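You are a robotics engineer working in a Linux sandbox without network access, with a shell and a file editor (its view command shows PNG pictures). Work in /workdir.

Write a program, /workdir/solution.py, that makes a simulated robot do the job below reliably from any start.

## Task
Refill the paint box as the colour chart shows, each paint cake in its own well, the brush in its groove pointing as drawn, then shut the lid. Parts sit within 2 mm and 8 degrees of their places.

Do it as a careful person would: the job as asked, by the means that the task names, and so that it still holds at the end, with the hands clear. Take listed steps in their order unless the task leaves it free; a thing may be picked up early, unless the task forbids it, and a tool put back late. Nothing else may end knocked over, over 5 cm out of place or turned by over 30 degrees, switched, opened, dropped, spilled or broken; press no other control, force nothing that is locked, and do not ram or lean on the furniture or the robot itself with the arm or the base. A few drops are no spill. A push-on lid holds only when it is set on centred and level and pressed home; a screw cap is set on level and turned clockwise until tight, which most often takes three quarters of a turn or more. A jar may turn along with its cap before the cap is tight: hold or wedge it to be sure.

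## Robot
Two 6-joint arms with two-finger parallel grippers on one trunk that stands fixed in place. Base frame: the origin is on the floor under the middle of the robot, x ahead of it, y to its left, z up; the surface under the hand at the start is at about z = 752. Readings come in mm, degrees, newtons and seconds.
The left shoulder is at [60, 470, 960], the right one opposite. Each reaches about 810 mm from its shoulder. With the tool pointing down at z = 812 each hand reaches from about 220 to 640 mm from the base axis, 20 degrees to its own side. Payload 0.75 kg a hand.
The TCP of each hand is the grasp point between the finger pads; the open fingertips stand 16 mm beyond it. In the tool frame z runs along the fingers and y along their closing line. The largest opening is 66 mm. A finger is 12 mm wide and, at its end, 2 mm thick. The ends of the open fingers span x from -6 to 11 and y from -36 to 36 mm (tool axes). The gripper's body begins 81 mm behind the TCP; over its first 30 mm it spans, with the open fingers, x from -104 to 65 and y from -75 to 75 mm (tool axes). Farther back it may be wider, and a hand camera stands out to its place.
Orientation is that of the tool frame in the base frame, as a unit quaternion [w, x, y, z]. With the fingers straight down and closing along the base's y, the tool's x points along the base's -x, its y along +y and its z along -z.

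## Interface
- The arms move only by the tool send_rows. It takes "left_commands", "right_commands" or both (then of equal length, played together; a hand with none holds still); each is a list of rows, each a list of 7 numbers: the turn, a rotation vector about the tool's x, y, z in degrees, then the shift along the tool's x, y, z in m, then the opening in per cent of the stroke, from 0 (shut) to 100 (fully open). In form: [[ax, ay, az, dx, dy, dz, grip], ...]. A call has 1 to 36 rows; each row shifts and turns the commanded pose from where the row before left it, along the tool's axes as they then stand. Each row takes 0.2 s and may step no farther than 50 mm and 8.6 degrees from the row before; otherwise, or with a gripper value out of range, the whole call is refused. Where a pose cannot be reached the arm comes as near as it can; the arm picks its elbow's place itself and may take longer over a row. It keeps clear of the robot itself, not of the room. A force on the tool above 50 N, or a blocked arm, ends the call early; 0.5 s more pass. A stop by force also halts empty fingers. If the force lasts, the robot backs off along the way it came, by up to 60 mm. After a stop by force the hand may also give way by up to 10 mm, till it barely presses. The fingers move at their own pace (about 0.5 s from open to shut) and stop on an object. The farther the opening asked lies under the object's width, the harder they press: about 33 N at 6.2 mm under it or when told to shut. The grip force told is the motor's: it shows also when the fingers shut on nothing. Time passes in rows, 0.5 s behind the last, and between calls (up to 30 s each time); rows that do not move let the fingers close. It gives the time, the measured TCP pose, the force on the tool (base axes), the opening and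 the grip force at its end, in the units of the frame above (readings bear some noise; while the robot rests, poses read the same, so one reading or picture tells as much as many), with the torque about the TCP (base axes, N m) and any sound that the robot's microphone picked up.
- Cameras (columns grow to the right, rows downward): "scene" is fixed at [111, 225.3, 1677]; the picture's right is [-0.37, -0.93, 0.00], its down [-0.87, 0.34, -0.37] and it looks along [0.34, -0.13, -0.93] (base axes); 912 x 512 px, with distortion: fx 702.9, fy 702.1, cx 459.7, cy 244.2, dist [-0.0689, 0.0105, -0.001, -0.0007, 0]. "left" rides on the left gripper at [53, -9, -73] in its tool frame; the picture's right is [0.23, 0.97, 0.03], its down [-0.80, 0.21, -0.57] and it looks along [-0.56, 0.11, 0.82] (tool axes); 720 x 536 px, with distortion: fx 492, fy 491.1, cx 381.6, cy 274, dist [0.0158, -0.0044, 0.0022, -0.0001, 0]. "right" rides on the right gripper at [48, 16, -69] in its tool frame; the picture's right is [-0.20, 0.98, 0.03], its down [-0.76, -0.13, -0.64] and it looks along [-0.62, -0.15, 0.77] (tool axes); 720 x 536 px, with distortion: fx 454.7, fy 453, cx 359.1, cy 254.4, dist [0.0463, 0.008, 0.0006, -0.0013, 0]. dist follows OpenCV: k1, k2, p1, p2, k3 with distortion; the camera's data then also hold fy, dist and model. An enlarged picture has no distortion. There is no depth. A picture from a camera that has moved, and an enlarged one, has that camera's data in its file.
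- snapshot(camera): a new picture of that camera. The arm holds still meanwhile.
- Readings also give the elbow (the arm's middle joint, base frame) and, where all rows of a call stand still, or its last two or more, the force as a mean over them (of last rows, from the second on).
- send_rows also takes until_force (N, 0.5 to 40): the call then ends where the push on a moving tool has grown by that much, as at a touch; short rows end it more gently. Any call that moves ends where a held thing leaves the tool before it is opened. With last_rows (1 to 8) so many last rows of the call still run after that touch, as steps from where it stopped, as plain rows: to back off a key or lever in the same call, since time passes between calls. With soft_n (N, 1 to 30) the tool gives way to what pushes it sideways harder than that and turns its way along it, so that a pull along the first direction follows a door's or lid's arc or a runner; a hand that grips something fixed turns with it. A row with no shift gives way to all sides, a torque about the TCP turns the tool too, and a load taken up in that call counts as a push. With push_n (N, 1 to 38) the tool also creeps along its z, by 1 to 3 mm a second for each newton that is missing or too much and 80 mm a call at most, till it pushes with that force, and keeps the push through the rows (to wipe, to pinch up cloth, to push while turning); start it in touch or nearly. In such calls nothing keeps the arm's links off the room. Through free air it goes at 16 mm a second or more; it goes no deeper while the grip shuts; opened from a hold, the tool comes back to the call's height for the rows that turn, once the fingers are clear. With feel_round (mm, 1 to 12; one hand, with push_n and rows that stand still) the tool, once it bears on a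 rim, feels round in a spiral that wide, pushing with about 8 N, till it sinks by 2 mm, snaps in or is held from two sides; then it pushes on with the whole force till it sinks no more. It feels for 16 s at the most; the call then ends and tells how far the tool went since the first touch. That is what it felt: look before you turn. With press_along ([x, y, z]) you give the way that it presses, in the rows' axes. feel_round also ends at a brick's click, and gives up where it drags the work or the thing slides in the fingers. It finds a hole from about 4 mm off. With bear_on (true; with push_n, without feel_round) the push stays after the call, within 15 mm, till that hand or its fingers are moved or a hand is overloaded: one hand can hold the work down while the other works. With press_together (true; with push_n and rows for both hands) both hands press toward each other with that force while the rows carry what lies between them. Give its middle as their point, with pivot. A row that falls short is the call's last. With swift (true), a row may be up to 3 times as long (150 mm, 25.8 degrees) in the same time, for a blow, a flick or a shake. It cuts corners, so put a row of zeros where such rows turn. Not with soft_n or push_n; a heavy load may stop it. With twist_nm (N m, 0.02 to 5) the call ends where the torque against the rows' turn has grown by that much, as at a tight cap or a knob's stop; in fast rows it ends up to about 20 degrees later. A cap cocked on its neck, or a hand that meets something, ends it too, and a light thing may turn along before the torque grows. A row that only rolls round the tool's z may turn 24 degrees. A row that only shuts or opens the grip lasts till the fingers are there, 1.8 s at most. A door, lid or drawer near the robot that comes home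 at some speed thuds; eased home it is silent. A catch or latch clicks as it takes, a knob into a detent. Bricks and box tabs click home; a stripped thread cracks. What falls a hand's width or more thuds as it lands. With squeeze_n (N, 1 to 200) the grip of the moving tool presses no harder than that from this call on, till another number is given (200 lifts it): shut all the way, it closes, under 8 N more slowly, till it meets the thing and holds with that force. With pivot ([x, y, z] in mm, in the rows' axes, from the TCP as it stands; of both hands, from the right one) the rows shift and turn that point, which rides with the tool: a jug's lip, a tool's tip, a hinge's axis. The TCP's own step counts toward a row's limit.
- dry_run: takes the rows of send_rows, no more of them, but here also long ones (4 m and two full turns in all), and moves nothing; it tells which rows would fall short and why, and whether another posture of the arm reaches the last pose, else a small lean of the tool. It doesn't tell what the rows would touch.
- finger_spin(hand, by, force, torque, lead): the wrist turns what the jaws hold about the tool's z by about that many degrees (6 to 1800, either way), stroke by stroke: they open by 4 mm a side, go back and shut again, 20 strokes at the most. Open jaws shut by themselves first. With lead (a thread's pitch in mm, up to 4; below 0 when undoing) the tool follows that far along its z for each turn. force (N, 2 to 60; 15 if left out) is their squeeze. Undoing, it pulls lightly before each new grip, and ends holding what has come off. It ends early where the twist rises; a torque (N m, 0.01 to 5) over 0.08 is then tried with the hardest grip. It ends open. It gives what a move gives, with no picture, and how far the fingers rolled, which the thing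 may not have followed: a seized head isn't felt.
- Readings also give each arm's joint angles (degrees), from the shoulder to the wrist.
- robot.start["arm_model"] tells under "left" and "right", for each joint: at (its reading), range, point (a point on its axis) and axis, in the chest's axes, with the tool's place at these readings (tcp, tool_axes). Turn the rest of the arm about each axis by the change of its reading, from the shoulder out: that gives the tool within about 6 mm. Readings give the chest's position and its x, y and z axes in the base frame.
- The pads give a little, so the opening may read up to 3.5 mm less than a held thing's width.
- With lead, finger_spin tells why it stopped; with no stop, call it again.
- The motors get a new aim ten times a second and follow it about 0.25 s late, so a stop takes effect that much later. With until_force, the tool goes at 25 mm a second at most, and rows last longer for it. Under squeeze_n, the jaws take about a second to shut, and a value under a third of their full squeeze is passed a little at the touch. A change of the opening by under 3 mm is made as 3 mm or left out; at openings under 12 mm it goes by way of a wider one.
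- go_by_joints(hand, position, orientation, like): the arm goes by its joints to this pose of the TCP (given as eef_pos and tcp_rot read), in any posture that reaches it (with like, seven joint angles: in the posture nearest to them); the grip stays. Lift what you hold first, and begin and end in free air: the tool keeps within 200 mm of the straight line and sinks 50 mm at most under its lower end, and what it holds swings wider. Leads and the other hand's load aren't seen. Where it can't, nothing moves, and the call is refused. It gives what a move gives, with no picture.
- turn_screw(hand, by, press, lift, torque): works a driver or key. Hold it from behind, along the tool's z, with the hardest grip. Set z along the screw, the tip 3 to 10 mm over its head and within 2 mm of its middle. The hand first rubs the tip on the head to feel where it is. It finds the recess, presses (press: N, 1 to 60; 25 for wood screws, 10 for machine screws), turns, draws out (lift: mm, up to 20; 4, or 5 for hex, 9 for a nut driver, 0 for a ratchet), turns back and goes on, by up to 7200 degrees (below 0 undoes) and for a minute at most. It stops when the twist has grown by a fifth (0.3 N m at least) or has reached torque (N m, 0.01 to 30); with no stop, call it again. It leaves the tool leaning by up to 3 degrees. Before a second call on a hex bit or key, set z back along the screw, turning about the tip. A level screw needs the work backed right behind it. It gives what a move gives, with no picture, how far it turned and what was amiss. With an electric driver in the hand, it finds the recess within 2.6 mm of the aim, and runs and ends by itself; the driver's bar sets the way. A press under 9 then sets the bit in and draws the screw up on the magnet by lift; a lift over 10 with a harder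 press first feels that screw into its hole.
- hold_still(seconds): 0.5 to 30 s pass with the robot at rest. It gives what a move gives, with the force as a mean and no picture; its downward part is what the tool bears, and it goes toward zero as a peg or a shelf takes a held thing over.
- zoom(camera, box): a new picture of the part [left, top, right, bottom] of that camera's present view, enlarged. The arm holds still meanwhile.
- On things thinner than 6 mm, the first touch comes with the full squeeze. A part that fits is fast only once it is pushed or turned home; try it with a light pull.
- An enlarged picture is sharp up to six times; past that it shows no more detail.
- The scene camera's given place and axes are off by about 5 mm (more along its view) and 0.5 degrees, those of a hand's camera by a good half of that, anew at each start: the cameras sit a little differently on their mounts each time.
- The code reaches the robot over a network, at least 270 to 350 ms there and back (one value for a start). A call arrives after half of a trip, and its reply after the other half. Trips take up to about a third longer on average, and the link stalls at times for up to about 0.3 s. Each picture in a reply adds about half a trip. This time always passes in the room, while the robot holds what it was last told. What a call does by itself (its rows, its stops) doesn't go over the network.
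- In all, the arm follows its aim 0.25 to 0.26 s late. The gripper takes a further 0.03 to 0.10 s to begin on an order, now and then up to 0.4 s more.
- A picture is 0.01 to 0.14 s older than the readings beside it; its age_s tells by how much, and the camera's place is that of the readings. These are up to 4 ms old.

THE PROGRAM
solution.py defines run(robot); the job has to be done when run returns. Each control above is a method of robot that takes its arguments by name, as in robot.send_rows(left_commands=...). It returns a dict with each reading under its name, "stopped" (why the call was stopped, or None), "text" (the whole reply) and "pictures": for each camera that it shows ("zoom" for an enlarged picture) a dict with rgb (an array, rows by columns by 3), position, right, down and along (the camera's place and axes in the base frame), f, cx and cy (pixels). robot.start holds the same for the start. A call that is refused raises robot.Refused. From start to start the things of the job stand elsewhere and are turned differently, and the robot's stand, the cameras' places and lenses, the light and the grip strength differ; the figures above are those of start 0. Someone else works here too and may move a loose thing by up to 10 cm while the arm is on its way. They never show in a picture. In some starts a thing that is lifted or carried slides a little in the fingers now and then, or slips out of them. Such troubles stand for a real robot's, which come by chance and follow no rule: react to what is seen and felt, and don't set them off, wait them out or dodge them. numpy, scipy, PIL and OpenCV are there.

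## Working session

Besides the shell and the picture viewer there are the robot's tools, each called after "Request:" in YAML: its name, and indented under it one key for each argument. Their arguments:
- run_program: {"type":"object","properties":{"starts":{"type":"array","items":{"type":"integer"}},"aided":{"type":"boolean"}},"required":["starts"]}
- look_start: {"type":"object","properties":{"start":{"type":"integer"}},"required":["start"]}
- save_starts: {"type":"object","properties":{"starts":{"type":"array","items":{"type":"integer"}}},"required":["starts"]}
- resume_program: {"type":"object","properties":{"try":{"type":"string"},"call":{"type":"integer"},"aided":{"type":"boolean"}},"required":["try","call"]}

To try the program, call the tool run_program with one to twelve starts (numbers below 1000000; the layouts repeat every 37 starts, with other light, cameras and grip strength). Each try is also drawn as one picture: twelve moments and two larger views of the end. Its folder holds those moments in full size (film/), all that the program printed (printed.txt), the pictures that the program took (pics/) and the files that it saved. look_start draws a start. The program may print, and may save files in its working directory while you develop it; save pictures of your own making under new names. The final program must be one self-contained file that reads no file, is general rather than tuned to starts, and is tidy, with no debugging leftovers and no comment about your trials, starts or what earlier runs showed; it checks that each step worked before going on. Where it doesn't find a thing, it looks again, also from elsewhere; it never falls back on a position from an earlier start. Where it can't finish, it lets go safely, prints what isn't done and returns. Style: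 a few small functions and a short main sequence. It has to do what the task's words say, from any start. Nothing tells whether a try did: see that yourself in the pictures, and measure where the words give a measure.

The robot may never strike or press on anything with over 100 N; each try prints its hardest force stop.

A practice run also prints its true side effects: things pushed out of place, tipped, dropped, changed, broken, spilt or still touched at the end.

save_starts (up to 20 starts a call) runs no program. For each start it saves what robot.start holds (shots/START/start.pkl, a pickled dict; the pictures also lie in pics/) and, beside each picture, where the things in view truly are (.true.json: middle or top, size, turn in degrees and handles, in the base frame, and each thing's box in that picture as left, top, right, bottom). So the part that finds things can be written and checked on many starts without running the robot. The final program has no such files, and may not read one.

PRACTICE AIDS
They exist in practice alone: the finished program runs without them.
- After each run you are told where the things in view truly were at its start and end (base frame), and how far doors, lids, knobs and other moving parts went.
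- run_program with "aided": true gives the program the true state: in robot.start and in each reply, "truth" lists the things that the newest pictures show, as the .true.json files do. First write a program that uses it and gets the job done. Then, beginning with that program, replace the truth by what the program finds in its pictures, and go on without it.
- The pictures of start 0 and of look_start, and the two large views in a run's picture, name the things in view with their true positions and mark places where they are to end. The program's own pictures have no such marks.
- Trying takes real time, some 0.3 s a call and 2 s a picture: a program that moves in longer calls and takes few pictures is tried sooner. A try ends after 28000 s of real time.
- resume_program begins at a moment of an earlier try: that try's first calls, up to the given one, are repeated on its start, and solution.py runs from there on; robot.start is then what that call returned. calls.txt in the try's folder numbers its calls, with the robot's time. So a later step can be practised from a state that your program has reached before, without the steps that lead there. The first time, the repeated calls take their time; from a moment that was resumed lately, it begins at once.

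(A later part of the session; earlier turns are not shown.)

```bash
cd /workdir; cat src/plan.py src/look.py
```

```text
from see import *

# ---------------------------------------------------------------- planning

DOWN = turn(Y * np.pi)
TILTS = rad([-40, -32, -22, -11, 0, 11, 22, 32])
# Shutting the lid: its angle, how far the fingers reach down from its edge, and which one bears on it (-1 behind, 1 in front).
# A finger that bears always draws out towards the edge; rubbing the other way, it would drag the light box along.
SWEEP = [(122, 20, 0), (122, 20, -0.5), (120, 20, -1), (109, 16, -1), (98, 12, -1), (86, 9, -1), (86, 9, -0.6), (86, 32, -0.6),
         (82, 32, -1), (66, 29, -1), (53, 19, 1), (34, 10, 1), (15, 0, 1)]
SWEEP_OPENING = 44.0
BODY = np.r_[grid((-20, 0, 20), range(-75, 76, 10), (-74, -90)), grid((40, 52, 65), range(-32, 33, 16), (-68, -80, -94)),
             grid(range(-115, -20, 12), (-25, 0, 25), (-84, -107, -130)),
             [(36 * np.cos(a), 36 * np.sin(a), z) for a, z in grid(rad(range(0, 360, 45)), range(-240, -100, 30))]]


@functools.cache
def hand_points(opening):
    fingers = [a + (b - a) * part for side in (1, -1) for a, b in itertools.pairwise(finger_sections(opening, side))
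               for part in (0, 0.12, 0.25, 0.5, 0.75, 1)]
    return np.vstack(fingers + [BODY])


def tall_things(scene, with_lid=True):
    """The robot's own platform, the chart, the low and the tall things behind it, and the open lid."""
    blocks = [PLATFORM]
    if scene.chart is not None:
        blocks += [scene.chart_block()] + [Block(levelled(scene.chart), (-900, front, -200), (900, 500, height - CHART_HEIGHT))
                                           for front, height in ((-22, 40), (70, 250))]
    return blocks + scene.lid_blocks() if with_lid and scene.lid and scene.box is not None else blocks


def strain(arm, pose):
    """How far a pose stretches the arm (mm from shoulder to wrist); infinite if a joint cannot take it."""
    q = np.degrees(arm.solve(pose) - arm.offset)
    possible = (q > [-150, -95, 19, -100, 12, -166]).all() and (q < [150, 66, 168, 100, 120, 166]).all()
    stretch = norm(arm.reach(pose))
    return stretch if possible and stretch < STRETCH + 0.1 else np.inf


def travel(scene, arm, goal):
    """Go to a pose over the top of whatever is in the way, with the other arm out of it."""
    for other in scene.arms:
        if other is not arm and scene.busy is other:
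            park(scene, other)
    scene.busy = arm
    ends, blocks, points = (arm.pose, goal), tall_things(scene), np.r_[hand_points(round(arm.opening)), arm.load]
    if scene.table is not None:
        blocks.append(Block(np.eye(4), (0, -2000, 0), (2000, 2000, scene.table + 20)))
    short = norm((goal - arm.pose)[:2, 3]) < 25 and norm(rotation_of(inv(goal) @ arm.pose)) < 0.3
    wanted = np.array([min([22] + [clearance([block], apply(end, points)) - 1 for end in ends]) for block in blocks])
    for height in np.arange(min(end[2, 3] for end in ends), 1150, 12):
        over = [shift(z=max(0, height - end[2, 3])) @ end for end in ends]
        swept = np.array([apply(arm.forward(arm.between(*over, part)), points) for part in np.linspace(0, 1, 25)])
        if ([clearance([block], swept) for block in blocks] >= (wanted if short else np.maximum(wanted, 12))).all():
            break
    arm.move(*over, goal, speed=0.6 if short else 1)


def hover(scene, arm, goal):
    """Go to a pose well above a goal from which the camera shows it between the fingers."""
    target, back, points = apply(goal, FINGERTIP), unit(goal[:2, 0]), hand_points(round(arm.opening))
    for height, distance in itertools.product((110, 70, 40), range(0, 141, 20)):
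        pose, eye = shift(*back * distance, height) @ goal, arm.mount[:3, 3]
        pose = arm.within_reach(pose @ shift(y=eye[1] * (apply(inv(pose), target) - FINGERTIP)[2] / (FINGERTIP - eye)[2]))
        x, y, z = apply(inv(pose @ arm.mount), target)
        if y > -0.36 * z and strain(arm, pose) < np.inf and clearance(tall_things(scene), apply(pose, points)) > 8:
            return travel(scene, arm, pose)
    return travel(scene, arm, shift(z=25) @ goal)


def park(scene, arm):
    travel(scene, arm, shift(300, 470 * arm.sign, 1020) @ DOWN)
    scene.busy = None


def viewpoint(scene, arm, target, distance, earlier, yaws=range(0, 360, 30), slant=33):
    """A pose that shows the target clear of the fingers and is unlike the earlier ones; None if there is none."""
    sight = unit([16, 0, 16] - arm.mount[:3, 3])
    focus = shift(*-(arm.mount[:3, 3] + sight * distance))
    blocks, points, options = tall_things(scene), np.r_[hand_points(OPEN), arm.load], []
    for yaw, tip, lean in rad(grid(yaws, (-35, -20, -5, 10), (-25, 0, 25))):
        pose = shift(*target) @ turn(Z * yaw) @ turn(X * lean) @ turn(-Y * tip) @ DOWN @ focus
        if strain(arm, pose) < 590 and (pose[:3, :3] @ sight)[2] < -np.cos(rad(slant)):
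            novelty = min([norm(pose[:3, :3] - other[:3, :3]) for other in earlier], default=0)
            options.append((min(novelty, 1) - 0.1 * norm(arm.solve(pose) - arm.joints), pose))
    for _, pose in sorted(options, key=lambda option: -option[0]):
        line = np.linspace((pose @ arm.mount)[:3, 3], target, 60)
        if clearance(blocks, apply(pose, points)) > 30 and clearance(blocks, line) > 12:
            return pose
    return None


Way = collections.namedtuple("Way", "cost arm pose hold span opening kind")


def standing(tilt):
    """The tool's pose when its fingertips stand on the origin, tilted about their closing line."""
    return shift(z=4.9 * abs(np.sin(tilt)) + 0.4) @ turn(Y * tilt) @ DOWN @ shift(*-FINGERTIP)


def awkwardness(arm, tool, opening, tall, low):
    """A cost for coming down on a pose near the end of the arm's reach or close to other things."""
    stretch = max(strain(arm, tool @ turn(Z * rad(roll))) for roll in (-7, 7))
    if stretch == np.inf:
        return np.inf
    points = apply(tool, np.r_[hand_points(round(opening)), np.linspace(arm.mount[:3, 3], FINGERTIP, 12)])
    room = min(clearance(tall, points + grid([0], [0], (-3, 15, 30, 50, 80))[:, None]), clearance(low, points - 3 * Z) + 3)
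    return np.inf if room < 2.5 else (max(0, stretch - 570) / 15) ** 2 + (max(0, 11 - room) / 3) ** 2


def ways_to_hold(scene, part, pose, leans=(0,), skews=(0,), kinds=None):
    """The best way of each kind (arm, grip, tilt) to hold a part at a pose.

    A way has the part's pose, turned or leant as the fingers would have it, and the tool's pose relative to that.
    """
    tall, low, ways = tall_things(scene), [], {}
    if pose[2, 3] < scene.table + 8:
        low = [scene.shell_block()] + [body(other, other.pose) for other in scene.loose()
                                       if other is not part and norm(other.pose[:3, 3] - pose[:3, 3]) < 80]
    for kind in kinds or itertools.product(scene.arms, part.grips, TILTS):
        arm, (yaw, span), tilt = kind
        hold = turn(Z * rad(yaw)) @ shift(z=part.bare - part.size[2] / 2) @ standing(tilt)
        # At a cake's ends, a fingertip could wedge in the gap of its well.
        cost = 0 if low or span < 20 else np.inf
        best = Way(np.inf, arm, pose, hold, span, OPEN, kind)
        for lean, skew, flip in itertools.product(leans, skews if span < 20 else (0,), part.ways_round):
            total = cost + (tilt / rad(30)) ** 2 + (lean / 6) ** 2 + (skew / 14) ** 2
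            if total < best.cost:
                posed = pose @ turn(Z * rad(flip + skew)) @ turn(apply(turn(Z * rad(yaw)), X) * rad(lean))
                opening = (span + 13 * abs(np.sin(rad(skew)))) / np.cos(rad(skew)) + (14 if low else 10)
                total += awkwardness(arm, posed @ hold, opening, tall, low)
                best = Way(total, arm, posed, hold, span, opening, kind) if total < best.cost else best
        ways[kind] = best
    return ways


def takes_and_puts(scene, part):
    return (ways_to_hold(scene, part, part.pose, part.leans, part.skews),
            ways_to_hold(scene, part, scene.box @ part.seat, part.leans))


def cheapest(takes, puts):
    return min(((takes[kind].cost + puts[kind].cost, takes[kind], puts[kind]) for kind in takes), key=lambda pair: pair[0])


def free_spots(scene, part):
    """Places on the table where a part can be put down, those that both arms reach best first."""
    ground = shift(z=scene.table + part.size[2] / 2 - scene.chart[2, 3]) @ levelled(scene.chart)
    spots = apply(ground, grid(range(-280, 331, 15), range(-265, -124, 15), [0]))
    blocks = [scene.shell_block()] + [body(other, other.pose) for other in scene.loose() if other is not part]
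    room = np.min([block.distances(spots + Z * height) - margin for things, height, margin in
                   ((blocks, 0, 18), (tall_things(scene), 80, 40)) for block in things], axis=0)
    spots = spots[room > part.size.max() / 2]
    spots, chosen = spots[np.argsort(np.max([norm(spots - arm.shoulder, axis=1) for arm in scene.arms], axis=0))], []
    for spot in spots:
        if all(norm(spot - other) > 40 for other in chosen):
            chosen.append(spot)
    return chosen


def plan_carry(scene, part):
    """(cost, way to take, way to put, whether into the box): straight there, or to a spot from which that is easier."""
    takes, puts = takes_and_puts(scene, part)
    plans = [(*cheapest(takes, puts), True)]
    takes = ways_to_hold(scene, part, part.pose, (0, -7, 7, -14, 14), part.skews)
    for index, spot in enumerate(free_spots(scene, part)):
        if min(plan[0] for plan in plans) < 3 + 0.5 * index:
            break
        for yaw in range(0, 360 // len(part.ways_round), 30):
            between = ways_to_hold(scene, part, shift(*spot) @ turn(Z * rad(yaw)))
            cost, take, put = cheapest(takes, between)
            plans.append((2 + 0.5 * cost + cheapest(between, puts)[0], take, put, False))
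    return min(plans, key=lambda plan: plan[0])


def plan_rest(scene, part, kind, topple):
    """A way to put a held part back on the table; if it is to topple over, with the hand leaning far to one side."""
    kind, leans = ((*kind[:2], 0), (-42, 42)) if topple else (kind, (0,))
    ways = [ways_to_hold(scene, part, shift(*spot) @ turn(Z * rad(yaw)), leans, kinds=[kind])[kind]
            for spot in free_spots(scene, part) for yaw in range(0, 360 // len(part.ways_round), 30)]
    if all(way.cost == np.inf for way in ways):
        raise Trouble(f"there is no free spot for {part.name}")
    return min(ways, key=lambda way: way.cost + norm((way.pose - scene.box)[:3, 3]) / 150)


def astride_lid(scene, frame):
    """Frames parallel to this one along which fingertips astride the lid's edge lead it down."""
    section, frames = np.r_[grid([0], np.arange(90.4, 0, -1), (-6, 1)), [(0, 91, 5)]] * scene.scale, []
    for angle, depth, side in np.vstack([np.linspace(a, b, 5)[1:] for a, b in itertools.pairwise(SWEEP)]):
        lid = inv(frame) @ scene.lid_frame(rad(angle))
        points = apply(lid, section)
        level = apply(lid, grid([0], [90.4 * scene.scale - depth], (-6, 4)))[:, 2].min()
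        front, back = np.percentile(points[points[:, 2] > level - 1, 1], (0, 100))
        spare = SWEEP_OPENING - 4 - (back - front)
        frames.append(frame @ shift(0, (front + back + side * spare) / 2, level))
    return frames


def plan_sweep(scene):
    """(cost, arm, poses) for leading the lid down."""
    best, others = (np.inf, None, None), tall_things(scene, with_lid=False)
    for along, lean in itertools.product((0, -25, 25), (0, 15, 30, -15)):
        frames = astride_lid(scene, scene.box @ shift(along) @ turn(X * rad(lean)))
        for arm, flip, tilt in itertools.product(scene.arms, (0, np.pi), TILTS):
            poses = [frame @ turn(Z * flip) @ standing(tilt) for frame in frames]
            cost = (along / 20) ** 2 + ((lean - 5) / 25) ** 2 + (tilt / rad(30)) ** 2
            if cost < best[0]:
                cost += max(awkwardness(arm, pose, SWEEP_OPENING, others, []) for pose in poses[3::4])
                best = (cost, arm, poses) if cost < best[0] else best
    return best


def plan_press(scene, point, slide=np.zeros(3)):
    """(cost, arm, pose) for standing the shut fingertips on a point of the box and sliding it along."""
    options, tall, others = [], tall_things(scene), tall_things(scene, with_lid=False)
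    for arm, yaw, tilt in itertools.product(scene.arms, rad(range(0, 360, 15)), TILTS):
        pose = shift(*point) @ turn(Z * yaw) @ standing(tilt)
        cost = max(awkwardness(arm, pose, 0, tall, []), awkwardness(arm, shift(*slide) @ pose, 0, others, []))
        options.append((cost + (tilt / rad(20)) ** 2, arm, pose))
    return min(options, key=lambda option: option[0])


def strayed(scene):
    """A cost for the box having been pushed from where it stood."""
    return (max(0, norm(scene.box[:2, 3] - scene.home) - 25) / 5) ** 2


def plan_room(scene, cost_in):
    """A short slide of the box over free table that lowers a cost most; None if none helps."""
    best, moved = (cost_in(scene) + strayed(scene) - 2, None), copy.copy(scene)
    for length, angle in grid((20, 40, 60), rad(range(0, 360, 45))):
        slide = length * turn(Z * angle)[:3, 0]
        moved.box = shift(*slide) @ scene.box
        depths = apply(inv(levelled(scene.chart)), moved.shell_block().corners)[:, 1]
        lid = np.linspace(*moved.lid_blocks()[0].corners[[2, 6]], 9)
        free = all(moved.shell_block().distances(body(part, part.pose).corners).min() > 8 for part in scene.loose())
        free &= TABLE_EDGE < depths.min() and depths.max() < -80 and clearance([scene.chart_block(), PLATFORM], lid) > 10
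        if free and (cost := length / 40 + strayed(moved)) < best[0]:
            best = min(best, (cost + cost_in(moved), slide), key=lambda option: option[0])
    return best[1]
from plan import *

# ---------------------------------------------------------------- looking round

# Safe places to look for the chart from: x, y, z, then how far the hand is turned and tipped forward (degrees).
LOOKOUTS = {"left": [(260, 400, 1020, -25, 15), (280, 200, 1040, -25, 12), (260, 90, 1030, 15, 14),
                     (250, 520, 1000, -45, 22), (250, 280, 1080, 5, 5), (260, 0, 1020, -10, 18)],
            "right": [(290, -220, 1000, 35, 22), (290, 30, 1030, 40, 16), (250, -60, 1050, 15, 12),
                      (330, 0, 1040, 65, 22), (250, -350, 1000, 45, 25), (250, 50, 1020, 0, 18)]}


def find_chart(scene, arm):
    """Look for the chart until this arm has seen it well."""
    pictures, fits = [], []
    for x, y, z, yaw, tip in LOOKOUTS[arm.side]:
        travel(scene, arm, shift(x, y, z) @ turn(Z * rad(yaw)) @ turn(-Y * rad(tip)) @ DOWN)
        pictures.append(arm.look())
        fits.append(search_chart(pictures[-1]))
        chart, matched, missed = max(fits, key=lambda fit: fit[1] - 2 * fit[2])
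        if len(fits) >= 3 and matched - 2 * missed > 0.45:
            break
    if matched - missed < 0.25:
        raise Trouble("the colour chart was not found")
    if scene.chart is None:
        scene.chart = chart
    calibrate_mount(arm, pictures)
    return pictures


def chart_sightings(scene, pictures, search):
    sightings = []
    for picture in pictures:
        fits = [picture.fit(scene.chart, CHART_EDGES, (14, 8, 4, 2))] + ([search_chart(picture)] if search else [])
        pose, matched, missed = max(fits, key=lambda fit: fit[1] - fit[2])
        if matched > 0.25 and missed < 0.3 * matched:
            sightings.append(("chart", picture, inv(picture.pose) @ pose, matched))
    return sightings


def scan(scene, arm, spots):
    """Pictures of spots on the table, given along the chart's foot and away from the robot."""
    pictures = []
    for spot in spots:
        target = apply(levelled(scene.chart), (*spot, -CHART_HEIGHT))
        way = scene.chart[:3, 3] + 150 * X - target
        yaws = np.degrees(np.arctan2(way[1], way[0])) + np.array([-30, 0, 30])
        pose = viewpoint(scene, arm, target, 370, [p.tool for p in scene.pictures + pictures if p.arm is arm], yaws)
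        if pose is not None:
            travel(scene, arm, pose)
            pictures.append(arm.look())
    return pictures


def survey(scene):
    """Find chart and box, and calibrate both arms on them."""
    left, right = scene.arms
    scene.busy = right
    scene.pictures = find_chart(scene, left) + find_chart(scene, right)
    scene.calibrate(chart_sightings(scene, scene.pictures, True))
    scene.pictures += scan(scene, right, [(140, -120), (140, -250), (320, -120), (320, -250)])
    scene.pictures += scan(scene, left, [(-260, -130), (-260, -250), (-60, -130), (140, -120), (140, -250), (-60, -240)])
    for arm in scene.arms:
        calibrate_mount(arm, [p for p in scene.pictures if p.arm is arm])
    sightings = chart_sightings(scene, scene.pictures, True)
    scene.calibrate(sightings)
    brush_direction = read_chart(scene, sightings)
    scene.table = scene.chart[2, 3] - CHART_HEIGHT
    anywhere = shift(420, 170, scene.table + TRAY_HEIGHT)
    fits = [search_box(scene, picture, anywhere, (560, 700), range(0, 360, 10)) for picture in scene.pictures]
    _, scene.box, _, _ = max(fits, key=lambda fit: fit[2] - fit[0])
    earlier = []
    for distance in (280, 240, 200, 180):
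        pose = viewpoint(scene, left, scene.box[:3, 3], distance, earlier)
        if pose is not None:
            travel(scene, left, pose)
            earlier.append(pose)
            scene.pictures.append(left.look())
    sightings = chart_sightings(scene, scene.pictures, False)
    for picture in scene.pictures:
        _, pose, matched, missed = search_box(scene, picture, levelled(scene.box), (230, 170), [0])
        if matched > 0.4 and missed < 0.7 * matched:
            sightings.append(("box", picture, inv(picture.pose) @ pose, matched))
    residual = scene.calibrate(sightings)
    note("survey", residual, scene.scale)
    scene.table, scene.home = scene.box[2, 3] - TRAY_HEIGHT * scene.scale, scene.box[:2, 3]
    scene.parts = [Cake(scene, well) for well in range(12)] + [Brush(scene, brush_direction)]


def nearest_arm(scene, point):
    return min(scene.arms, key=lambda arm: norm(arm.shoulder - point) - 120 * (arm is scene.busy))


def follow_box(scene, picture):
    """Bring the box's pose up to date; returns whether the picture shows it."""
    box, matched, missed = picture.fit(scene.box, WELL_EDGES * scene.scale, (4, 2, 1, 0.6), (1, 1, 5, 20, 20, 20))
    unlike = box_mismatch(scene, picture, box)
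    note("  box", error_of(inv(scene.box) @ box), matched, missed, unlike)
    if matched < 0.1 or missed > 0.7 * matched or (unlike > 0.2 and missed > 0.3 * matched):
        unlike, box, matched, missed = search_box(scene, picture, levelled(scene.box), (400, 360), range(-40, 41, 8))
        note("  BOX SEARCH", error_of(inv(scene.box) @ box), matched, missed, unlike)
        if matched < 0.25 or missed > 0.7 * matched or unlike > 0.2:
            return False
    if norm((box - scene.box)[:2, 3]) > 45:
        scene.home = box[:2, 3]
    scene.box = box
    return True


def find_box(scene, arm):
    earlier = []
    for distance in (260, 340, 340, 400):
        pose = viewpoint(scene, arm, scene.box[:3, 3], distance, earlier, slant=40)
        if pose is not None:
            travel(scene, arm, pose)
            earlier.append(pose)
            if follow_box(scene, arm.look()):
                return
    raise Trouble("the paint box was not found")


def find_lid(scene, arm):
    """Bring the box's pose up to date by the outline of its lowered lid; returns whether that shows."""
    earlier = []
    for distance in (260, 320):
        pose = viewpoint(scene, arm, scene.box[:3, 3], distance, earlier, slant=25)
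        if pose is not None:
            travel(scene, arm, pose)
            earlier.append(pose)
            picture, lid, edges = arm.look(), scene.lid_frame(0), LID_EDGES * scene.scale
            found = picture.slide(lid, edges[::2], grid([0], [0], rad(range(-12, 13, 4)), *[range(-60, 61, 4)] * 2, [0]), gap=3)
            found, matched, missed = picture.fit(found, edges, (5, 3, 2), (3, 1, 5, 10, 10, 2), signed=False, tolerance=2.5)
            note("  lid", error_of(inv(lid) @ found), matched, missed)
            show("lid", picture, (found, edges), scene=scene)
            if matched > 0.4 and missed < 0.4 * matched and not follow_box(scene, picture):
                scene.box = levelled(found @ inv(lid) @ scene.box)
                scene.box[2, 3] = scene.table + TRAY_HEIGHT * scene.scale
                return True
    return False


def close_up(scene, place, pictures):
    """A picture of a place from near and above: one of these if there is one, else a new one, which joins them."""
    for picture in pictures[::-1]:
        sight = picture.pose[:3, 3] - place[:3, 3]
        in_view = np.isfinite(picture.colours(place, grid((-25, 0, 25), (-25, 0, 25), [0]))).all()
        line = place[:3, 3] + np.linspace(0, sight, 40)
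        if in_view and norm(sight) < 300 and unit(sight)[2] > 0.9 and clearance(scene.lid_blocks(), line) > 15:
            return picture
    for slant, arm in itertools.product((14, 28, 45), [nearest_arm(scene, place[:3, 3])] + scene.arms):
        pose = viewpoint(scene, arm, place[:3, 3], 230, [], slant=slant)
        if pose is not None:
            travel(scene, arm, pose)
            pictures.append(arm.look())
            return pictures[-1]
    return None


def likely_places(scene, parts, pictures):
    """Places that look like a part of this kind: on the table in front of the chart, or near where one was last."""
    kind, ground = parts[0], shift(z=scene.table + parts[0].size[2] / 2 - scene.chart[2, 3]) @ levelled(scene.chart)
    last = [part.last_seen for part in parts if part.pose is None and part.last_seen is not None]
    for score, place in spot(scene, pictures, ground @ shift(30, -160), (1100, 370), kind.scores, kind.angles, 30):
        depth = (inv(ground) @ place)[1, 3]
        if score > 0.05 and depth > TABLE_EDGE and (depth < -35 or any(norm(place[:2, 3] - seen[:2]) < 115 for seen in last)):
            yield place


def looks_right(parts, picture, pose):
    """Whether a pose holds an even patch of colour that stands out, suits one of the parts and is the right way round."""
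    kind = parts[0]
    unlike = [min(mismatch(part, colour_of(kind, picture, pose @ turn(Z * flip))) for part in parts) for flip in (0, np.pi)]
    note("candidate", pose[:3, 3], stands_out(kind, picture, pose), patchiness(kind, picture, pose), *unlike)
    return stands_out(kind, picture, pose) - 2 * patchiness(kind, picture, pose) > 0.08 and unlike[0] < min(0.8, unlike[1] + 0.05)


def find_parts(scene, parts, pictures):
    """Find those of some parts of one kind whose places are unknown, and tell by their colours which is which."""
    kind, doubts = parts[0], 0
    found = [(part.pose, part.looks) for part in parts if part.pose is not None]
    taken = [body(part, part.pose) for part in scene.loose()]
    for place in likely_places(scene, parts, pictures):
        wanted = len(found) < len(parts) and doubts < 8 and clearance(taken, place[:3, 3]) > 4
        picture = close_up(scene, place, pictures) if wanted else None
        if picture is not None:
            pose, matched, _ = search_part(scene, kind, picture, place)
            note("matched", matched)
            if matched > 0.3 and clearance(taken, pose[:3, 3]) > 2 and looks_right(parts, picture, pose):
                found.append((pose, colour_of(kind, picture, pose)))
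                taken.append(body(kind, pose))
            else:
                doubts += 1
    if found:
        for part in parts:
            part.pose = None
        for row, column in zip(*linear_sum_assignment([[mismatch(part, colour) ** 2 for part in parts] for _, colour in found])):
            parts[column].pose, parts[column].looks = found[row]
            note("found", parts[column].name, found[row][0][:3, 3], mismatch(parts[column], found[row][1]))


def search(scene, parts):
    """Look for the missing ones of some parts of one kind: round where they were last, then all over the table."""
    ground = levelled(scene.chart)
    near = [apply(inv(ground), part.last_seen)[:2] for part in parts if part.pose is None and part.last_seen is not None]
    for spots in ([np.clip(spot + (side, 0), (-300, -250), (330, -130)) for spot in near for side in (-50, 50)],
                  grid((330, 190, 50, -90, -230), (-120, -250))):
        pictures = []
        for spot in spots if any(part.pose is None for part in parts) else []:
            pictures += scan(scene, nearest_arm(scene, apply(ground, (*spot, 0))), [spot])
        if pictures:
            find_parts(scene, parts, pictures)
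```

```bash
cd /workdir; cat src/job.py; cat dev/run.py
```

```text
from look import *

# ---------------------------------------------------------------- handling

SQUEEZE = 25  # newtons
GAP = 2.4  # how far over the tray a part is lined up with its place


def track(scene, part, picture, span, depth):
    """Bring a lying part's pose up to date."""
    part.pose[2, 3] = scene.table + picture.arm.floor + part.size[2] / 2
    pose, matched, missed = fit_part(part, picture, part.pose, span, depth)
    clear = stands_out(part, picture, pose)
    note("  track", error_of(inv(part.pose) @ pose)[[0, 1, 2, 5]], matched, missed, mismatch(part, colour_of(part, picture, pose)), clear)
    show("track", picture, (pose, outline(part, picture, pose)), scene=scene, part=part)
    if matched < max(0.15, (0.5 - 0.3 * clear) * missed) or clear < 0.08:
        raise Trouble(f"{part.name} is not where it was")
    part.pose = pose


def feel_table(scene, part, arm, grasp):
    """Set the open fingers down on the table on either side of a part, and note its height."""
    for _ in range(2):
        travel(scene, arm, shift(z=14 - part.bare) @ part.pose @ grasp)
        track(scene, part, arm.look(), 5, 0.3)
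        arm.lower(shift(z=4.5 - part.bare) @ part.pose @ grasp, inv(grasp), np.array([2, 2, 3]))
        arm.press()
        felt = arm.fingertips()[:, 2].min() - scene.table - 0.4
        note("  felt", felt, arm.floor, error_of(inv(part.pose) @ arm.pose @ inv(grasp)))
        if felt < arm.floor + 4.5:
            arm.floor = felt
            return
    raise Trouble(f"the fingers did not get down beside {part.name}")


def on_its_side(part, arm):
    """Whether the shut fingers have a cake by its flat faces."""
    return isinstance(part, Cake) and abs(arm.width - part.size[2] + 0.5) < 1.8


def take(scene, part, way):
    """Pick a part up, with as much of it left bare below the fingertips as it needs."""
    arm, grasp, box = way.arm, inv(part.pose) @ way.pose @ way.hold, scene.box
    arm.opening = max(way.opening, 40)
    hover(scene, arm, part.pose @ grasp)
    picture, arm.opening = arm.look(), way.opening
    track(scene, part, picture, 9, 1)
    if follow_box(scene, picture) and norm((scene.box - box)[:2, 3]) > 12:
        raise Trouble("the paint box has moved")
    scene.box = box
    feel_table(scene, part, arm, grasp)
    for _ in range(6):
        track(scene, part, arm.look(), 4, 0.1)
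        if part.bare:
            arm.lower(part.pose @ grasp, inv(grasp), np.array([1.6, 1.6, 0.75]))
            if (arm.pose - part.pose @ grasp)[2, 3] > 1.5:
                continue
        arm.grip(0, squeeze_n=SQUEEZE)
        held = shift(*(inv(arm.pose) @ part.pose - inv(way.hold))[:3, 3] * [1, 0, 1]) @ inv(way.hold)
        note("  shut", arm.width, way.span, error_of(way.hold @ held)[:3])
        if abs(arm.width - way.span + 0.5) > 2:
            if on_its_side(part, arm):
                arm.hold(held, body(part, held))
            break
        if not part.bare or (abs((way.hold @ held)[:3, 3]) < (2.5, 2.5, 0.9)).all():
            arm.hold(held, body(part, held))
            arm.lift(30)
            arm.held = in_hand(scene, part, arm.look(), held)
            return
        part.pose, grasp = levelled(arm.pose @ held), inv(levelled(arm.pose @ inv(way.hold))) @ arm.pose
        arm.grip(way.opening)
    raise Trouble(f"{part.name} was not gripped")


def in_hand(scene, part, picture, held):
    """Where a part sits between the fingers."""
    picture = part.shown(picture)
    picture.hide_fingers()
    pose, along = picture.tool @ held, np.round(unit(held[0, :3] * [1, 1, 0]))
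    edges = outline(part, picture, pose)
    slid = picture.slide(pose, edges, np.outer(np.arange(-2.1, 2.2, 0.3), np.r_[0, 0, 0, along]))
    fitted, matched, missed = picture.fit(slid, edges, (1.0, 0.8, 0.6), (0.2, 0.2, 1, 0.7, 0.7, 0.05), signed=False, tolerance=1.0)
    note("  held", error_of(inv(pose) @ fitted), matched, missed, picture.width)
    show("held", picture, (fitted, edges), (pose, edges[::3]), scene=scene, part=part)
    return inv(picture.tool) @ fitted


def sight_seat(scene, part, arm, seat, trust=0.3):
    """How far the camera shows a held part from a pose in the box, in the box's axes."""
    picture, before = arm.look(), scene.box
    if not follow_box(scene, picture) or norm((scene.box - before)[:3, 3]) > 12:
        raise Trouble("the paint box has moved")
    slip = error_of(inv(arm.held) @ in_hand(scene, part, picture, arm.held))
    arm.held = arm.held @ shift(*trust * slip[:3])
    miss = error_of(inv(scene.box @ shift(*seat[:3, 3])) @ picture.tool @ arm.held @ inv(turn(rotation_of(seat))))
    note("  miss", miss)
    return miss


def over_tray(scene, arm):
    return apply(inv(scene.box), arm.fingertips())[:, 2].min()


def insert(scene, part, arm, seat):
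    """Lower a part into its place until the fingertips stand on the tray."""
    seat = shift(z=GAP - body(part, seat).corners[:, 2].min()) @ seat
    hover(scene, arm, scene.box @ seat @ inv(arm.held))
    sight_seat(scene, part, arm, seat)
    travel(scene, arm, shift(z=9) @ scene.box @ seat @ inv(arm.held))
    sight_seat(scene, part, arm, seat)
    for attempt in range(10):
        start = shift(*-arm.drift) @ seat
        arm.lower(scene.box @ start @ inv(arm.held), arm.held @ inv(turn(rotation_of(seat))), part.play)
        if (abs(sight_seat(scene, part, arm, start)[[0, 1, 5]]) < np.r_[part.play[:2] + 0.15, 1.2] * 1.1**attempt).all():
            arm.press()
            miss = sight_seat(scene, part, arm, seat, trust=0)
            arm.drift = np.clip(arm.drift + 0.35 * miss[:2], -1.8, 1.8)
            height = over_tray(scene, arm)
            note("  PRESSED", miss[:3], height, apply(inv(arm.pose @ arm.held), arm.fingertips())[:, 2].min() + part.size[2] / 2, arm.drift)
            if min(height, miss[2] + GAP + part.bare + 0.3) < 1.2 and (abs(miss[:2]) < part.slack).all():
                return
    raise Trouble(f"{part.name} could not be lined up")


def touch_again(arm, pose, opening):
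    arm.lift(14)
    arm.grip(opening)
    arm.lower(shift(z=7) @ pose, play=np.array([3, 1.2, 3]))
    arm.press()


def leave_seated(scene, part, arm):
    """Let go of a part and feel with the shut fingers that it lies flush; take hold of it again if it sticks out."""
    pose, held = arm.pose, arm.held
    arm.release(max(arm.width + 5, 12.5))
    touch_again(arm, pose, 0)
    height = over_tray(scene, arm)
    note("  FLUSH", height, arm.width, (arm.pose - pose)[:3, 3])
    if abs(height) > 2.0:
        touch_again(arm, pose, part.size[:2].min() + 8)
        arm.grip(0)
        note("  pinched", arm.width)
        if arm.width > 2 or height < -4:
            arm.hold(held, body(part, held))
            raise Trouble(f"{part.name} did not sink into its place")
    part.done = True
    if isinstance(part, Cake):
        scene.well_colours[part.well] = 0.9 * part.colour
    arm.lift(30)


def put_down(scene, part, way):
    arm, goal = way.arm, shift(z=way.arm.floor) @ way.pose @ inv(way.arm.held)
    travel(scene, arm, shift(z=25) @ goal)
    arm.lower(shift(z=5) @ goal)
    arm.press()
    part.pose = levelled(arm.pose @ arm.held)
    arm.release(arm.width + 12)
    arm.lift(30)


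def make_room(scene, cost_in):
    """Slide the box a little with the fingertips on its tray, if that makes the next step less awkward."""
    find_box(scene, nearest_arm(scene, scene.box[:3, 3]))
    slide = plan_room(scene, cost_in)
    note("ROOM", slide)
    if slide is None:
        return
    middle = scene.box[:3, 3]
    cost, arm, pose = plan_press(scene, middle, slide)
    if cost < np.inf:
        arm.opening = 0
        travel(scene, arm, shift(z=20) @ pose)
        arm.lower(shift(z=4) @ pose)
        arm.press()
        arm.press(slide=slide)
        arm.lift(30)
        scene.box = shift(*slide) @ scene.box
        find_box(scene, arm)
        note("  slid", scene.box[:3, 3] - middle)


def rise(scene, arm):
    """Draw the fingers straight up, clear of the box's tray and of what lies on the table."""
    arm.lift(max(5, scene.table + 50 - arm.fingertips()[:, 2].min()))


def let_go(scene, arm):
    """Set down whatever is still held right below the hand."""
    if arm.held is not None and arm.width > 2:
        arm.move(shift(z=min(0, scene.table + 35 - arm.fingertips()[:, 2].min())) @ arm.pose, speed=0.4)
        arm.press()
    arm.release(arm.width + 8)
    rise(scene, arm)


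def recover(scene, part, way):
    """After a mishap: put a part that is still held back on the table, or else count it as missing."""
    arm = way.arm
    for _ in range(3):
        if arm.held is not None and arm.width > 2:
            with contextlib.suppress(Trouble):
                rise(scene, arm)
                find_box(scene, arm)
                return put_down(scene, part, plan_rest(scene, part, way.kind, on_its_side(part, arm)))
    part.pose, part.last_seen = None, arm.pose[:3, 3]
    let_go(scene, arm)
    arm.opening = OPEN
    find_box(scene, nearest_arm(scene, scene.box[:3, 3]))


def carry(scene, part):
    """Take a part to its place in the box, or to a spot from which that is easier."""
    cost, taking, putting, home = plan_carry(scene, part)
    note("CARRY", part.name, cost, taking.arm.side, taking.span, np.degrees(taking.kind[2]), home, error_of(inv(part.pose) @ taking.pose)[3:], taking.cost, putting.cost)
    if cost + strayed(scene) > 12:
        make_room(scene, lambda moved: sum(min(way.cost for way in ways.values()) for ways in takes_and_puts(moved, part)))
        cost, taking, putting, home = plan_carry(scene, part)
    if cost == np.inf:
        return
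    seat = inv(scene.box) @ putting.pose
    try:
        take(scene, part, taking)
        if home:
            insert(scene, part, taking.arm, seat)
            leave_seated(scene, part, taking.arm)
        else:
            put_down(scene, part, putting)
    except Trouble as trouble:
        print(f"Trying again: {trouble}")
        note("TROUBLE", trouble)
        show("trouble", taking.arm.look(), scene=scene, part=part)
        recover(scene, part, taking)


def fill(scene, parts):
    """Bring parts of one kind into the box, the nearest first."""
    tries = collections.Counter()
    while todo := [part for part in parts if not part.done and tries[part] < 6]:
        missing = [part for part in todo if part.pose is None]
        if missing:
            search(scene, [part for part in parts if not part.done])
            tries.update(3 * [part for part in missing if part.pose is None])
        else:
            part = min(todo, key=lambda part: (tries[part] // 2, norm((part.pose - scene.box)[:3, 3])))
            tries[part] += 1
            carry(scene, part)


def lower_lid(scene):
    """Lead the lid down between the open fingers, and look whether it is down."""
    for _ in range(4):
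        make_room(scene, lambda moved: plan_sweep(moved)[0])
        box, (cost, arm, poses) = scene.box, plan_sweep(scene)
        note("SWEEP", cost)
        if cost == np.inf or (inv(levelled(scene.chart)) @ box)[1, 3] < TABLE_EDGE + 30:
            continue
        arm.opening = SWEEP_OPENING
        travel(scene, arm, shift(z=45) @ poses[0])
        follow_box(scene, arm.look())
        if norm((scene.box - box)[:2, 3]) < 8:
            arm.lower(poses[0])
            arm.drive([arm.solve(pose) for pose in poses])
            arm.lift(60)
            if find_lid(scene, arm):
                scene.lid = 0.0
                return
    raise Trouble("the lid could not be lowered")


def shut_lid(scene):
    """Lower the lid, then press on it behind its catch, harder each time, until it has clicked."""
    clicks = sum(arm.clicks for arm in scene.arms)
    lower_lid(scene)
    for force, distance in ((16, 68), (28, 68), (38, 70), (38, 76), (38, 80)):
        _, arm, pose = plan_press(scene, apply(scene.lid_frame(0), np.array([0, distance, -5.7]) * scene.scale))
        arm.opening = 0
        travel(scene, arm, shift(z=30) @ pose)
        arm.lower(shift(z=7) @ pose)
        arm.press(force)
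        note("  pressed", force, arm.clicks, (arm.pose - pose)[:3, 3])
        arm.lift(40)
        arm.opening = OPEN
        if find_lid(scene, arm) and sum(arm.clicks for arm in scene.arms) > clicks:
            return
    raise Trouble("the lid did not click shut")


def withdraw(scene):
    """Leave the hands empty and clear of the table."""
    for _ in range(3):
        with contextlib.suppress(Trouble):
            if scene.busy is not None:
                if scene.busy.held is not None:
                    let_go(scene, scene.busy)
                park(scene, scene.busy)


def run(robot):
    scene = Scene(robot)
    try:
        survey(scene)
        cakes, brush = scene.parts[:-1], scene.parts[-1:]
        find_parts(scene, brush, scene.pictures)
        find_parts(scene, cakes, scene.pictures)
        fill(scene, cakes)
        fill(scene, brush)
        if not all(part.done for part in scene.parts):
            raise Trouble("the lid stays open without " + ", ".join(part.name for part in scene.parts if not part.done))
        shut_lid(scene)
    except (Trouble, robot.Refused) as trouble:
        print(f"Not done: {trouble}")
    withdraw(scene)
import sys,os,pickle,time,traceback,copy,glob
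import rec,dbg,job,numpy as np
from job import *
N=['white','yellow','scarlet','crimson','bright blue','dark blue','light green','dark green','ochre','light brown','dark brown','black']
NAMES=[n+' paint cake' for n in N]+['pocket paintbrush']
def begin(robot):
    R=rec.Rec(robot);dbg.R=R;dbg.LOG=open('log.txt','w');return R
def save(sc,tag):
    keep=[(a.robot,a.reply) for a in sc.arms];P=getattr(sc,'pictures',[]);sc.pictures=[];rb=getattr(sc,'robot',None);sc.robot=None
    for a in sc.arms: a.robot=a.reply=None
    pickle.dump(sc,open(f'scene_{tag}.pkl','wb'));sc.pictures=P;sc.robot=rb
    for a,(r,q) in zip(sc.arms,keep): a.robot,a.reply=r,q
    dbg.note('SAVED',tag)
def load(R,f):
    sc=pickle.load(open('/workdir/runs/'+f,'rb'));sc.robot=R
    for a in sc.arms:
        a.robot=R
        if a.side+'_joint angles' in R.start: a.read(R.start)
        else: a.read(R.hold_still(seconds=0.5))
    return sc
def truth(R):
    return {t['name']:t for t in R.last.get('truth',[])}
def seated(R,sc,i):
    T=truth(R);b=T.get('watercolour paint box');c=T.get(NAMES[i])
    if not(b and c): return 'unseen'
    B=shift(*b['centre'][:2],b['foot_top_z'][0])@turn(Z*rad(b['yaw']-180))@shift(y=3.2*sc.scale)
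    return dbg.fmt(apply(inv(B),c['centre'])-[*sc.parts[i].seat[:2,3],0])+' yaw %d tilt %d box %s %d'%((c['yaw']-b['yaw']+90)%180-90,c['tilt'],b['centre'],b['yaw'])
def start_no(): return int(os.getcwd().split('start')[-1])
def oblique(sc):
    arm=nearest_arm(sc,sc.box[:3,3]);arm.opening=66;earlier=[]
    for d in (170,170,170,170):
        pose=viewpoint(sc,arm,sc.box[:3,3],d,earlier,slant=50)
        if pose is not None: travel(sc,arm,pose);earlier.append(pose);p=arm.look();follow_box(sc,p);show('check',p)
def hooks(R):
    def wrap_(name,before=None,after=None):
        f=getattr(job,name)
        def g(*a,**k):
            if before: before(*a)
            r=f(*a,**k)
            if after: after(*a)
            return r
        setattr(job,name,g)
    def mark(sc,tag): R.hold_still(seconds=.5);save(sc,tag)
    wrap_('fill',lambda sc,ps:mark(sc,'found' if len(ps)>1 else 'cakes'))
    wrap_('carry',lambda sc,p:save(sc,str(R.n)),lambda sc,p:p.done and dbg.note('RESULT',p.name,seated(R,sc,sc.parts.index(p))))
    wrap_('shut_lid',lambda sc:(brush_seen(R,sc),mark(sc,'full')))

def brush_seen(R,sc):
    b=sc.parts[-1];arm=sc.busy;arm.opening=66;earlier=[];out=[]
    for k in range(2):
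        pose=viewpoint(sc,arm,apply(sc.box,(0,-20,0)),170,earlier,slant=25)
        if pose is None: continue
        travel(sc,arm,pose);earlier.append(pose);p=arm.look();follow_box(sc,p)
        q,m,_=fit_part(b,p,sc.box@shift(z=-b.size[2]/2-1.5)@b.seat,9,.7);out.append((inv(sc.box)@q)[:3,3]/sc.scale);show('final',p,(q,outline(b,p,q)),scene=sc)
    dbg.note('BRUSHSEEN',*out)
```

Request:
run_program:
  starts: [10,47,72,64]
  aided: true

```text
start 10: the program ran to its end; ended at 1874 s after 933 calls; force stops 0; side effects: none; picture: runs/037_start10/film.png
truly, at the start (base frame, mm): watercolour paint box middle [539.0, 110.0, 757.0], turned -114.0 degrees; light green paint cake middle [492.0, -142.0, 752.0], turned 54.0 degrees; white paint cake middle [377.0, -154.0, 752.0], turned 12.0 degrees; dark green paint cake middle [431.0, -56.0, 752.0], turned 174.0 degrees; yellow paint cake middle [495.0, -99.0, 752.0], turned 24.0 degrees; ochre paint cake middle [517.0, -207.0, 752.0], turned -59.0 degrees; scarlet paint cake middle [471.0, -41.0, 752.0], turned 152.0 degrees; light brown paint cake middle [360.0, -207.0, 752.0], turned 174.0 degrees; crimson paint cake middle [469.0, -218.0, 752.0], turned -107.0 degrees; dark brown paint cake middle [447.0, -114.0, 752.0], turned 88.0 degrees; bright blue paint cake middle [518.0, -44.0, 752.0], turned 104.0 degrees; black paint cake middle [415.0, -213.0, 752.0], turned 45.0 degrees; dark blue paint cake middle [516.0, -281.0, 752.0], turned -86.0 degrees; pocket paintbrush middle [537.0, 235.0, 751.0], turned 147.0 degrees; paint box lid middle [472.0, 139.0, 803.0], turned to 122.0 degrees (shut 0.0, open 122.0); sponge middle [593.0, -447.0, 767.0]
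truly, at the end (base frame, mm): watercolour paint box middle [553.0, 97.0, 757.0], turned -114.0 degrees; sponge middle [593.0, -447.0, 767.0]; rinsing bowl middle [597.0, -602.0, 778.0], turned -62.0 degrees
truly, parts that move: paint box lid turns from 0 (shut) to 122 (open) degrees: 122 at the start, -0 to 122 on the way, -0 at the end

start 47: the program ran to its end; ended at 1788 s after 900 calls; force stops 0; side effects: none; picture: runs/037_start47/film.png
truly, at the start (base frame, mm): watercolour paint box middle [539.0, 110.0, 757.0], turned -114.0 degrees; light green paint cake middle [492.0, -142.0, 752.0], turned 54.0 degrees; white paint cake middle [377.0, -154.0, 752.0], turned 12.0 degrees; dark green paint cake middle [431.0, -56.0, 752.0], turned 174.0 degrees; yellow paint cake middle [495.0, -99.0, 752.0], turned 24.0 degrees; ochre paint cake middle [517.0, -207.0, 752.0], turned -59.0 degrees; scarlet paint cake middle [471.0, -41.0, 752.0], turned 152.0 degrees; light brown paint cake middle [360.0, -207.0, 752.0], turned 174.0 degrees; crimson paint cake middle [469.0, -218.0, 752.0], turned -107.0 degrees; dark brown paint cake middle [447.0, -114.0, 752.0], turned 88.0 degrees; bright blue paint cake middle [518.0, -44.0, 752.0], turned 104.0 degrees; black paint cake middle [415.0, -213.0, 752.0], turned 45.0 degrees; dark blue paint cake middle [516.0, -281.0, 752.0], turned -86.0 degrees; pocket paintbrush middle [537.0, 235.0, 751.0], turned 147.0 degrees; paint box lid middle [472.0, 139.0, 803.0], turned to 122.0 degrees (shut 0.0, open 122.0); colour chart middle [694.0, 30.0, 884.0], turned -103.0 degrees
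truly, at the end (base frame, mm): watercolour paint box middle [592.0, 64.0, 757.0], turned -101.0 degrees; sponge middle [593.0, -447.0, 767.0]; rinsing bowl middle [597.0, -602.0, 778.0], turned -62.0 degrees
truly, parts that move: paint box lid turns from 0 (shut) to 122 (open) degrees: 122 at the start, 1.7 to 122 on the way, 2.6 at the end
Not done: the lid did not click shut

start 72: the program ran to its end; ended at 1447 s after 746 calls; force stops 0; side effects: none; picture: runs/037_start72/film.png
truly, at the start (base frame, mm): watercolour paint box middle [389.0, 74.0, 759.0], turned 75.0 degrees; light green paint cake middle [355.0, -278.0, 754.0], turned 59.0 degrees; white paint cake middle [315.0, -58.0, 754.0], turned 135.0 degrees; dark green paint cake middle [260.0, -230.0, 754.0], turned -116.0 degrees; yellow paint cake middle [379.0, -157.0, 754.0], turned -163.0 degrees; ochre paint cake middle [232.0, -251.0, 754.0], turned 68.0 degrees; scarlet paint cake middle [343.0, -84.0, 754.0], turned 103.0 degrees; light brown paint cake middle [316.0, -151.0, 754.0], turned -146.0 degrees; crimson paint cake middle [334.0, -210.0, 754.0], turned -66.0 degrees; dark brown paint cake middle [395.0, -74.0, 754.0], turned -132.0 degrees; bright blue paint cake middle [275.0, -101.0, 754.0], turned 52.0 degrees; black paint cake middle [279.0, -185.0, 754.0], turned -120.0 degrees; dark blue paint cake middle [297.0, -241.0, 754.0], turned -3.0 degrees; pocket paintbrush middle [448.0, 289.0, 753.0], turned -3.0 degrees; paint box lid middle [461.0, 55.0, 806.0], turned to 122.0 degrees (shut 0.0, open 122.0); colour chart middle [562.0, 6.0, 886.0], turned -103.0 degrees
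truly, at the end (base frame, mm): watercolour paint box middle [423.0, 44.0, 759.0], turned 74.0 degrees; rinsing bowl middle [480.0, -609.0, 781.0], turned -122.0 degrees; sponge middle [517.0, -433.0, 768.0]; thick wash brush middle [676.0, -467.0, 847.0], turned 83.0 degrees; fine paintbrush middle [672.0, -498.0, 839.0], turned -158.0 degrees; round paintbrush middle [699.0, -485.0, 844.0], turned -35.0 degrees; bauble card middle [645.0, 380.0, 751.0], turned -103.0 degrees
truly, parts that move: paint box lid turns from 0 (shut) to 122 (open) degrees: 122 at the start, -0 to 122 on the way, -0 at the end

start 64: the program ran to its end; ended at 2351 s after 1192 calls; force stops 0; side effects: none; picture: runs/037_start64/film.png
truly, at the start (base frame, mm): watercolour paint box middle [386.0, 138.0, 751.0], turned 149.0 degrees; light green paint cake middle [448.0, -56.0, 746.0], turned 14.0 degrees; white paint cake middle [377.0, -42.0, 746.0], turned -166.0 degrees; dark green paint cake middle [378.0, -128.0, 746.0], turned -167.0 degrees; yellow paint cake middle [300.0, -76.0, 746.0], turned 10.0 degrees; ochre paint cake middle [335.0, -53.0, 746.0], turned -37.0 degrees; scarlet paint cake middle [384.0, -87.0, 746.0], turned -130.0 degrees; light brown paint cake middle [448.0, -9.0, 746.0], turned -14.0 degrees; crimson paint cake middle [439.0, -197.0, 746.0], turned -141.0 degrees; dark brown paint cake middle [438.0, -133.0, 746.0], turned -170.0 degrees; bright blue paint cake middle [344.0, -99.0, 746.0], turned -73.0 degrees; black paint cake middle [374.0, -192.0, 746.0], turned 160.0 degrees; dark blue paint cake middle [331.0, -181.0, 746.0], turned -66.0 degrees; pocket paintbrush middle [330.0, 300.0, 745.0], turned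 128.0 degrees; paint box lid middle [422.0, 198.0, 795.0], turned to 122.0 degrees (shut 0.0, open 122.0); sponge middle [550.0, -325.0, 761.0]
truly, at the end (base frame, mm): watercolour paint box middle [390.0, 134.0, 751.0], turned 150.0 degrees; light green paint cake middle [343.0, 148.0, 753.0], turned 150.0 degrees; white paint cake middle [358.0, 174.0, 753.0], turned -30.0 degrees; dark green paint cake middle [361.0, 139.0, 753.0], turned -30.0 degrees; yellow paint cake middle [300.0, -76.0, 746.0], turned 10.0 degrees; ochre paint cake middle [375.0, 165.0, 753.0], turned -31.0 degrees; scarlet paint cake middle [391.0, 155.0, 753.0], turned -31.0 degrees; light brown paint cake middle [393.0, 119.0, 753.0], turned -30.0 degrees; crimson paint cake middle [409.0, 146.0, 753.0], turned -30.0 degrees; dark brown paint cake middle [409.0, 110.0, 753.0], turned 150.0 degrees; bright blue paint cake middle [425.0, 135.0, 753.0], turned -31.0 degrees; black paint cake middle [426.0, 100.0, 753.0], turned 150.0 degrees; dark blue paint cake middle [441.0, 127.0, 753.0], turned -30.0 degrees; pocket paintbrush middle [374.0, 107.0, 756.0], turned 149.0 degrees; paint box lid middle [426.0, 194.0, 795.0], turned to 122.0 degrees (shut 0.0, open 122.0); sponge middle [550.0, -325.0, 761.0]
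truly, parts that move: paint box lid turns from 0 (shut) to 122 (open) degrees: 122 at the start, 122 to 122 on the way, 122 at the end
Trying again: paint cake 7 was not gripped
Trying again: paint cake 7 was not gripped
Trying again: paint cake 3 was not gripped
Trying again: paint cake 4 is not where it was
Trying again: paint cake 7 was not gripped
Not done: the lid stays open without paint cake 9
```

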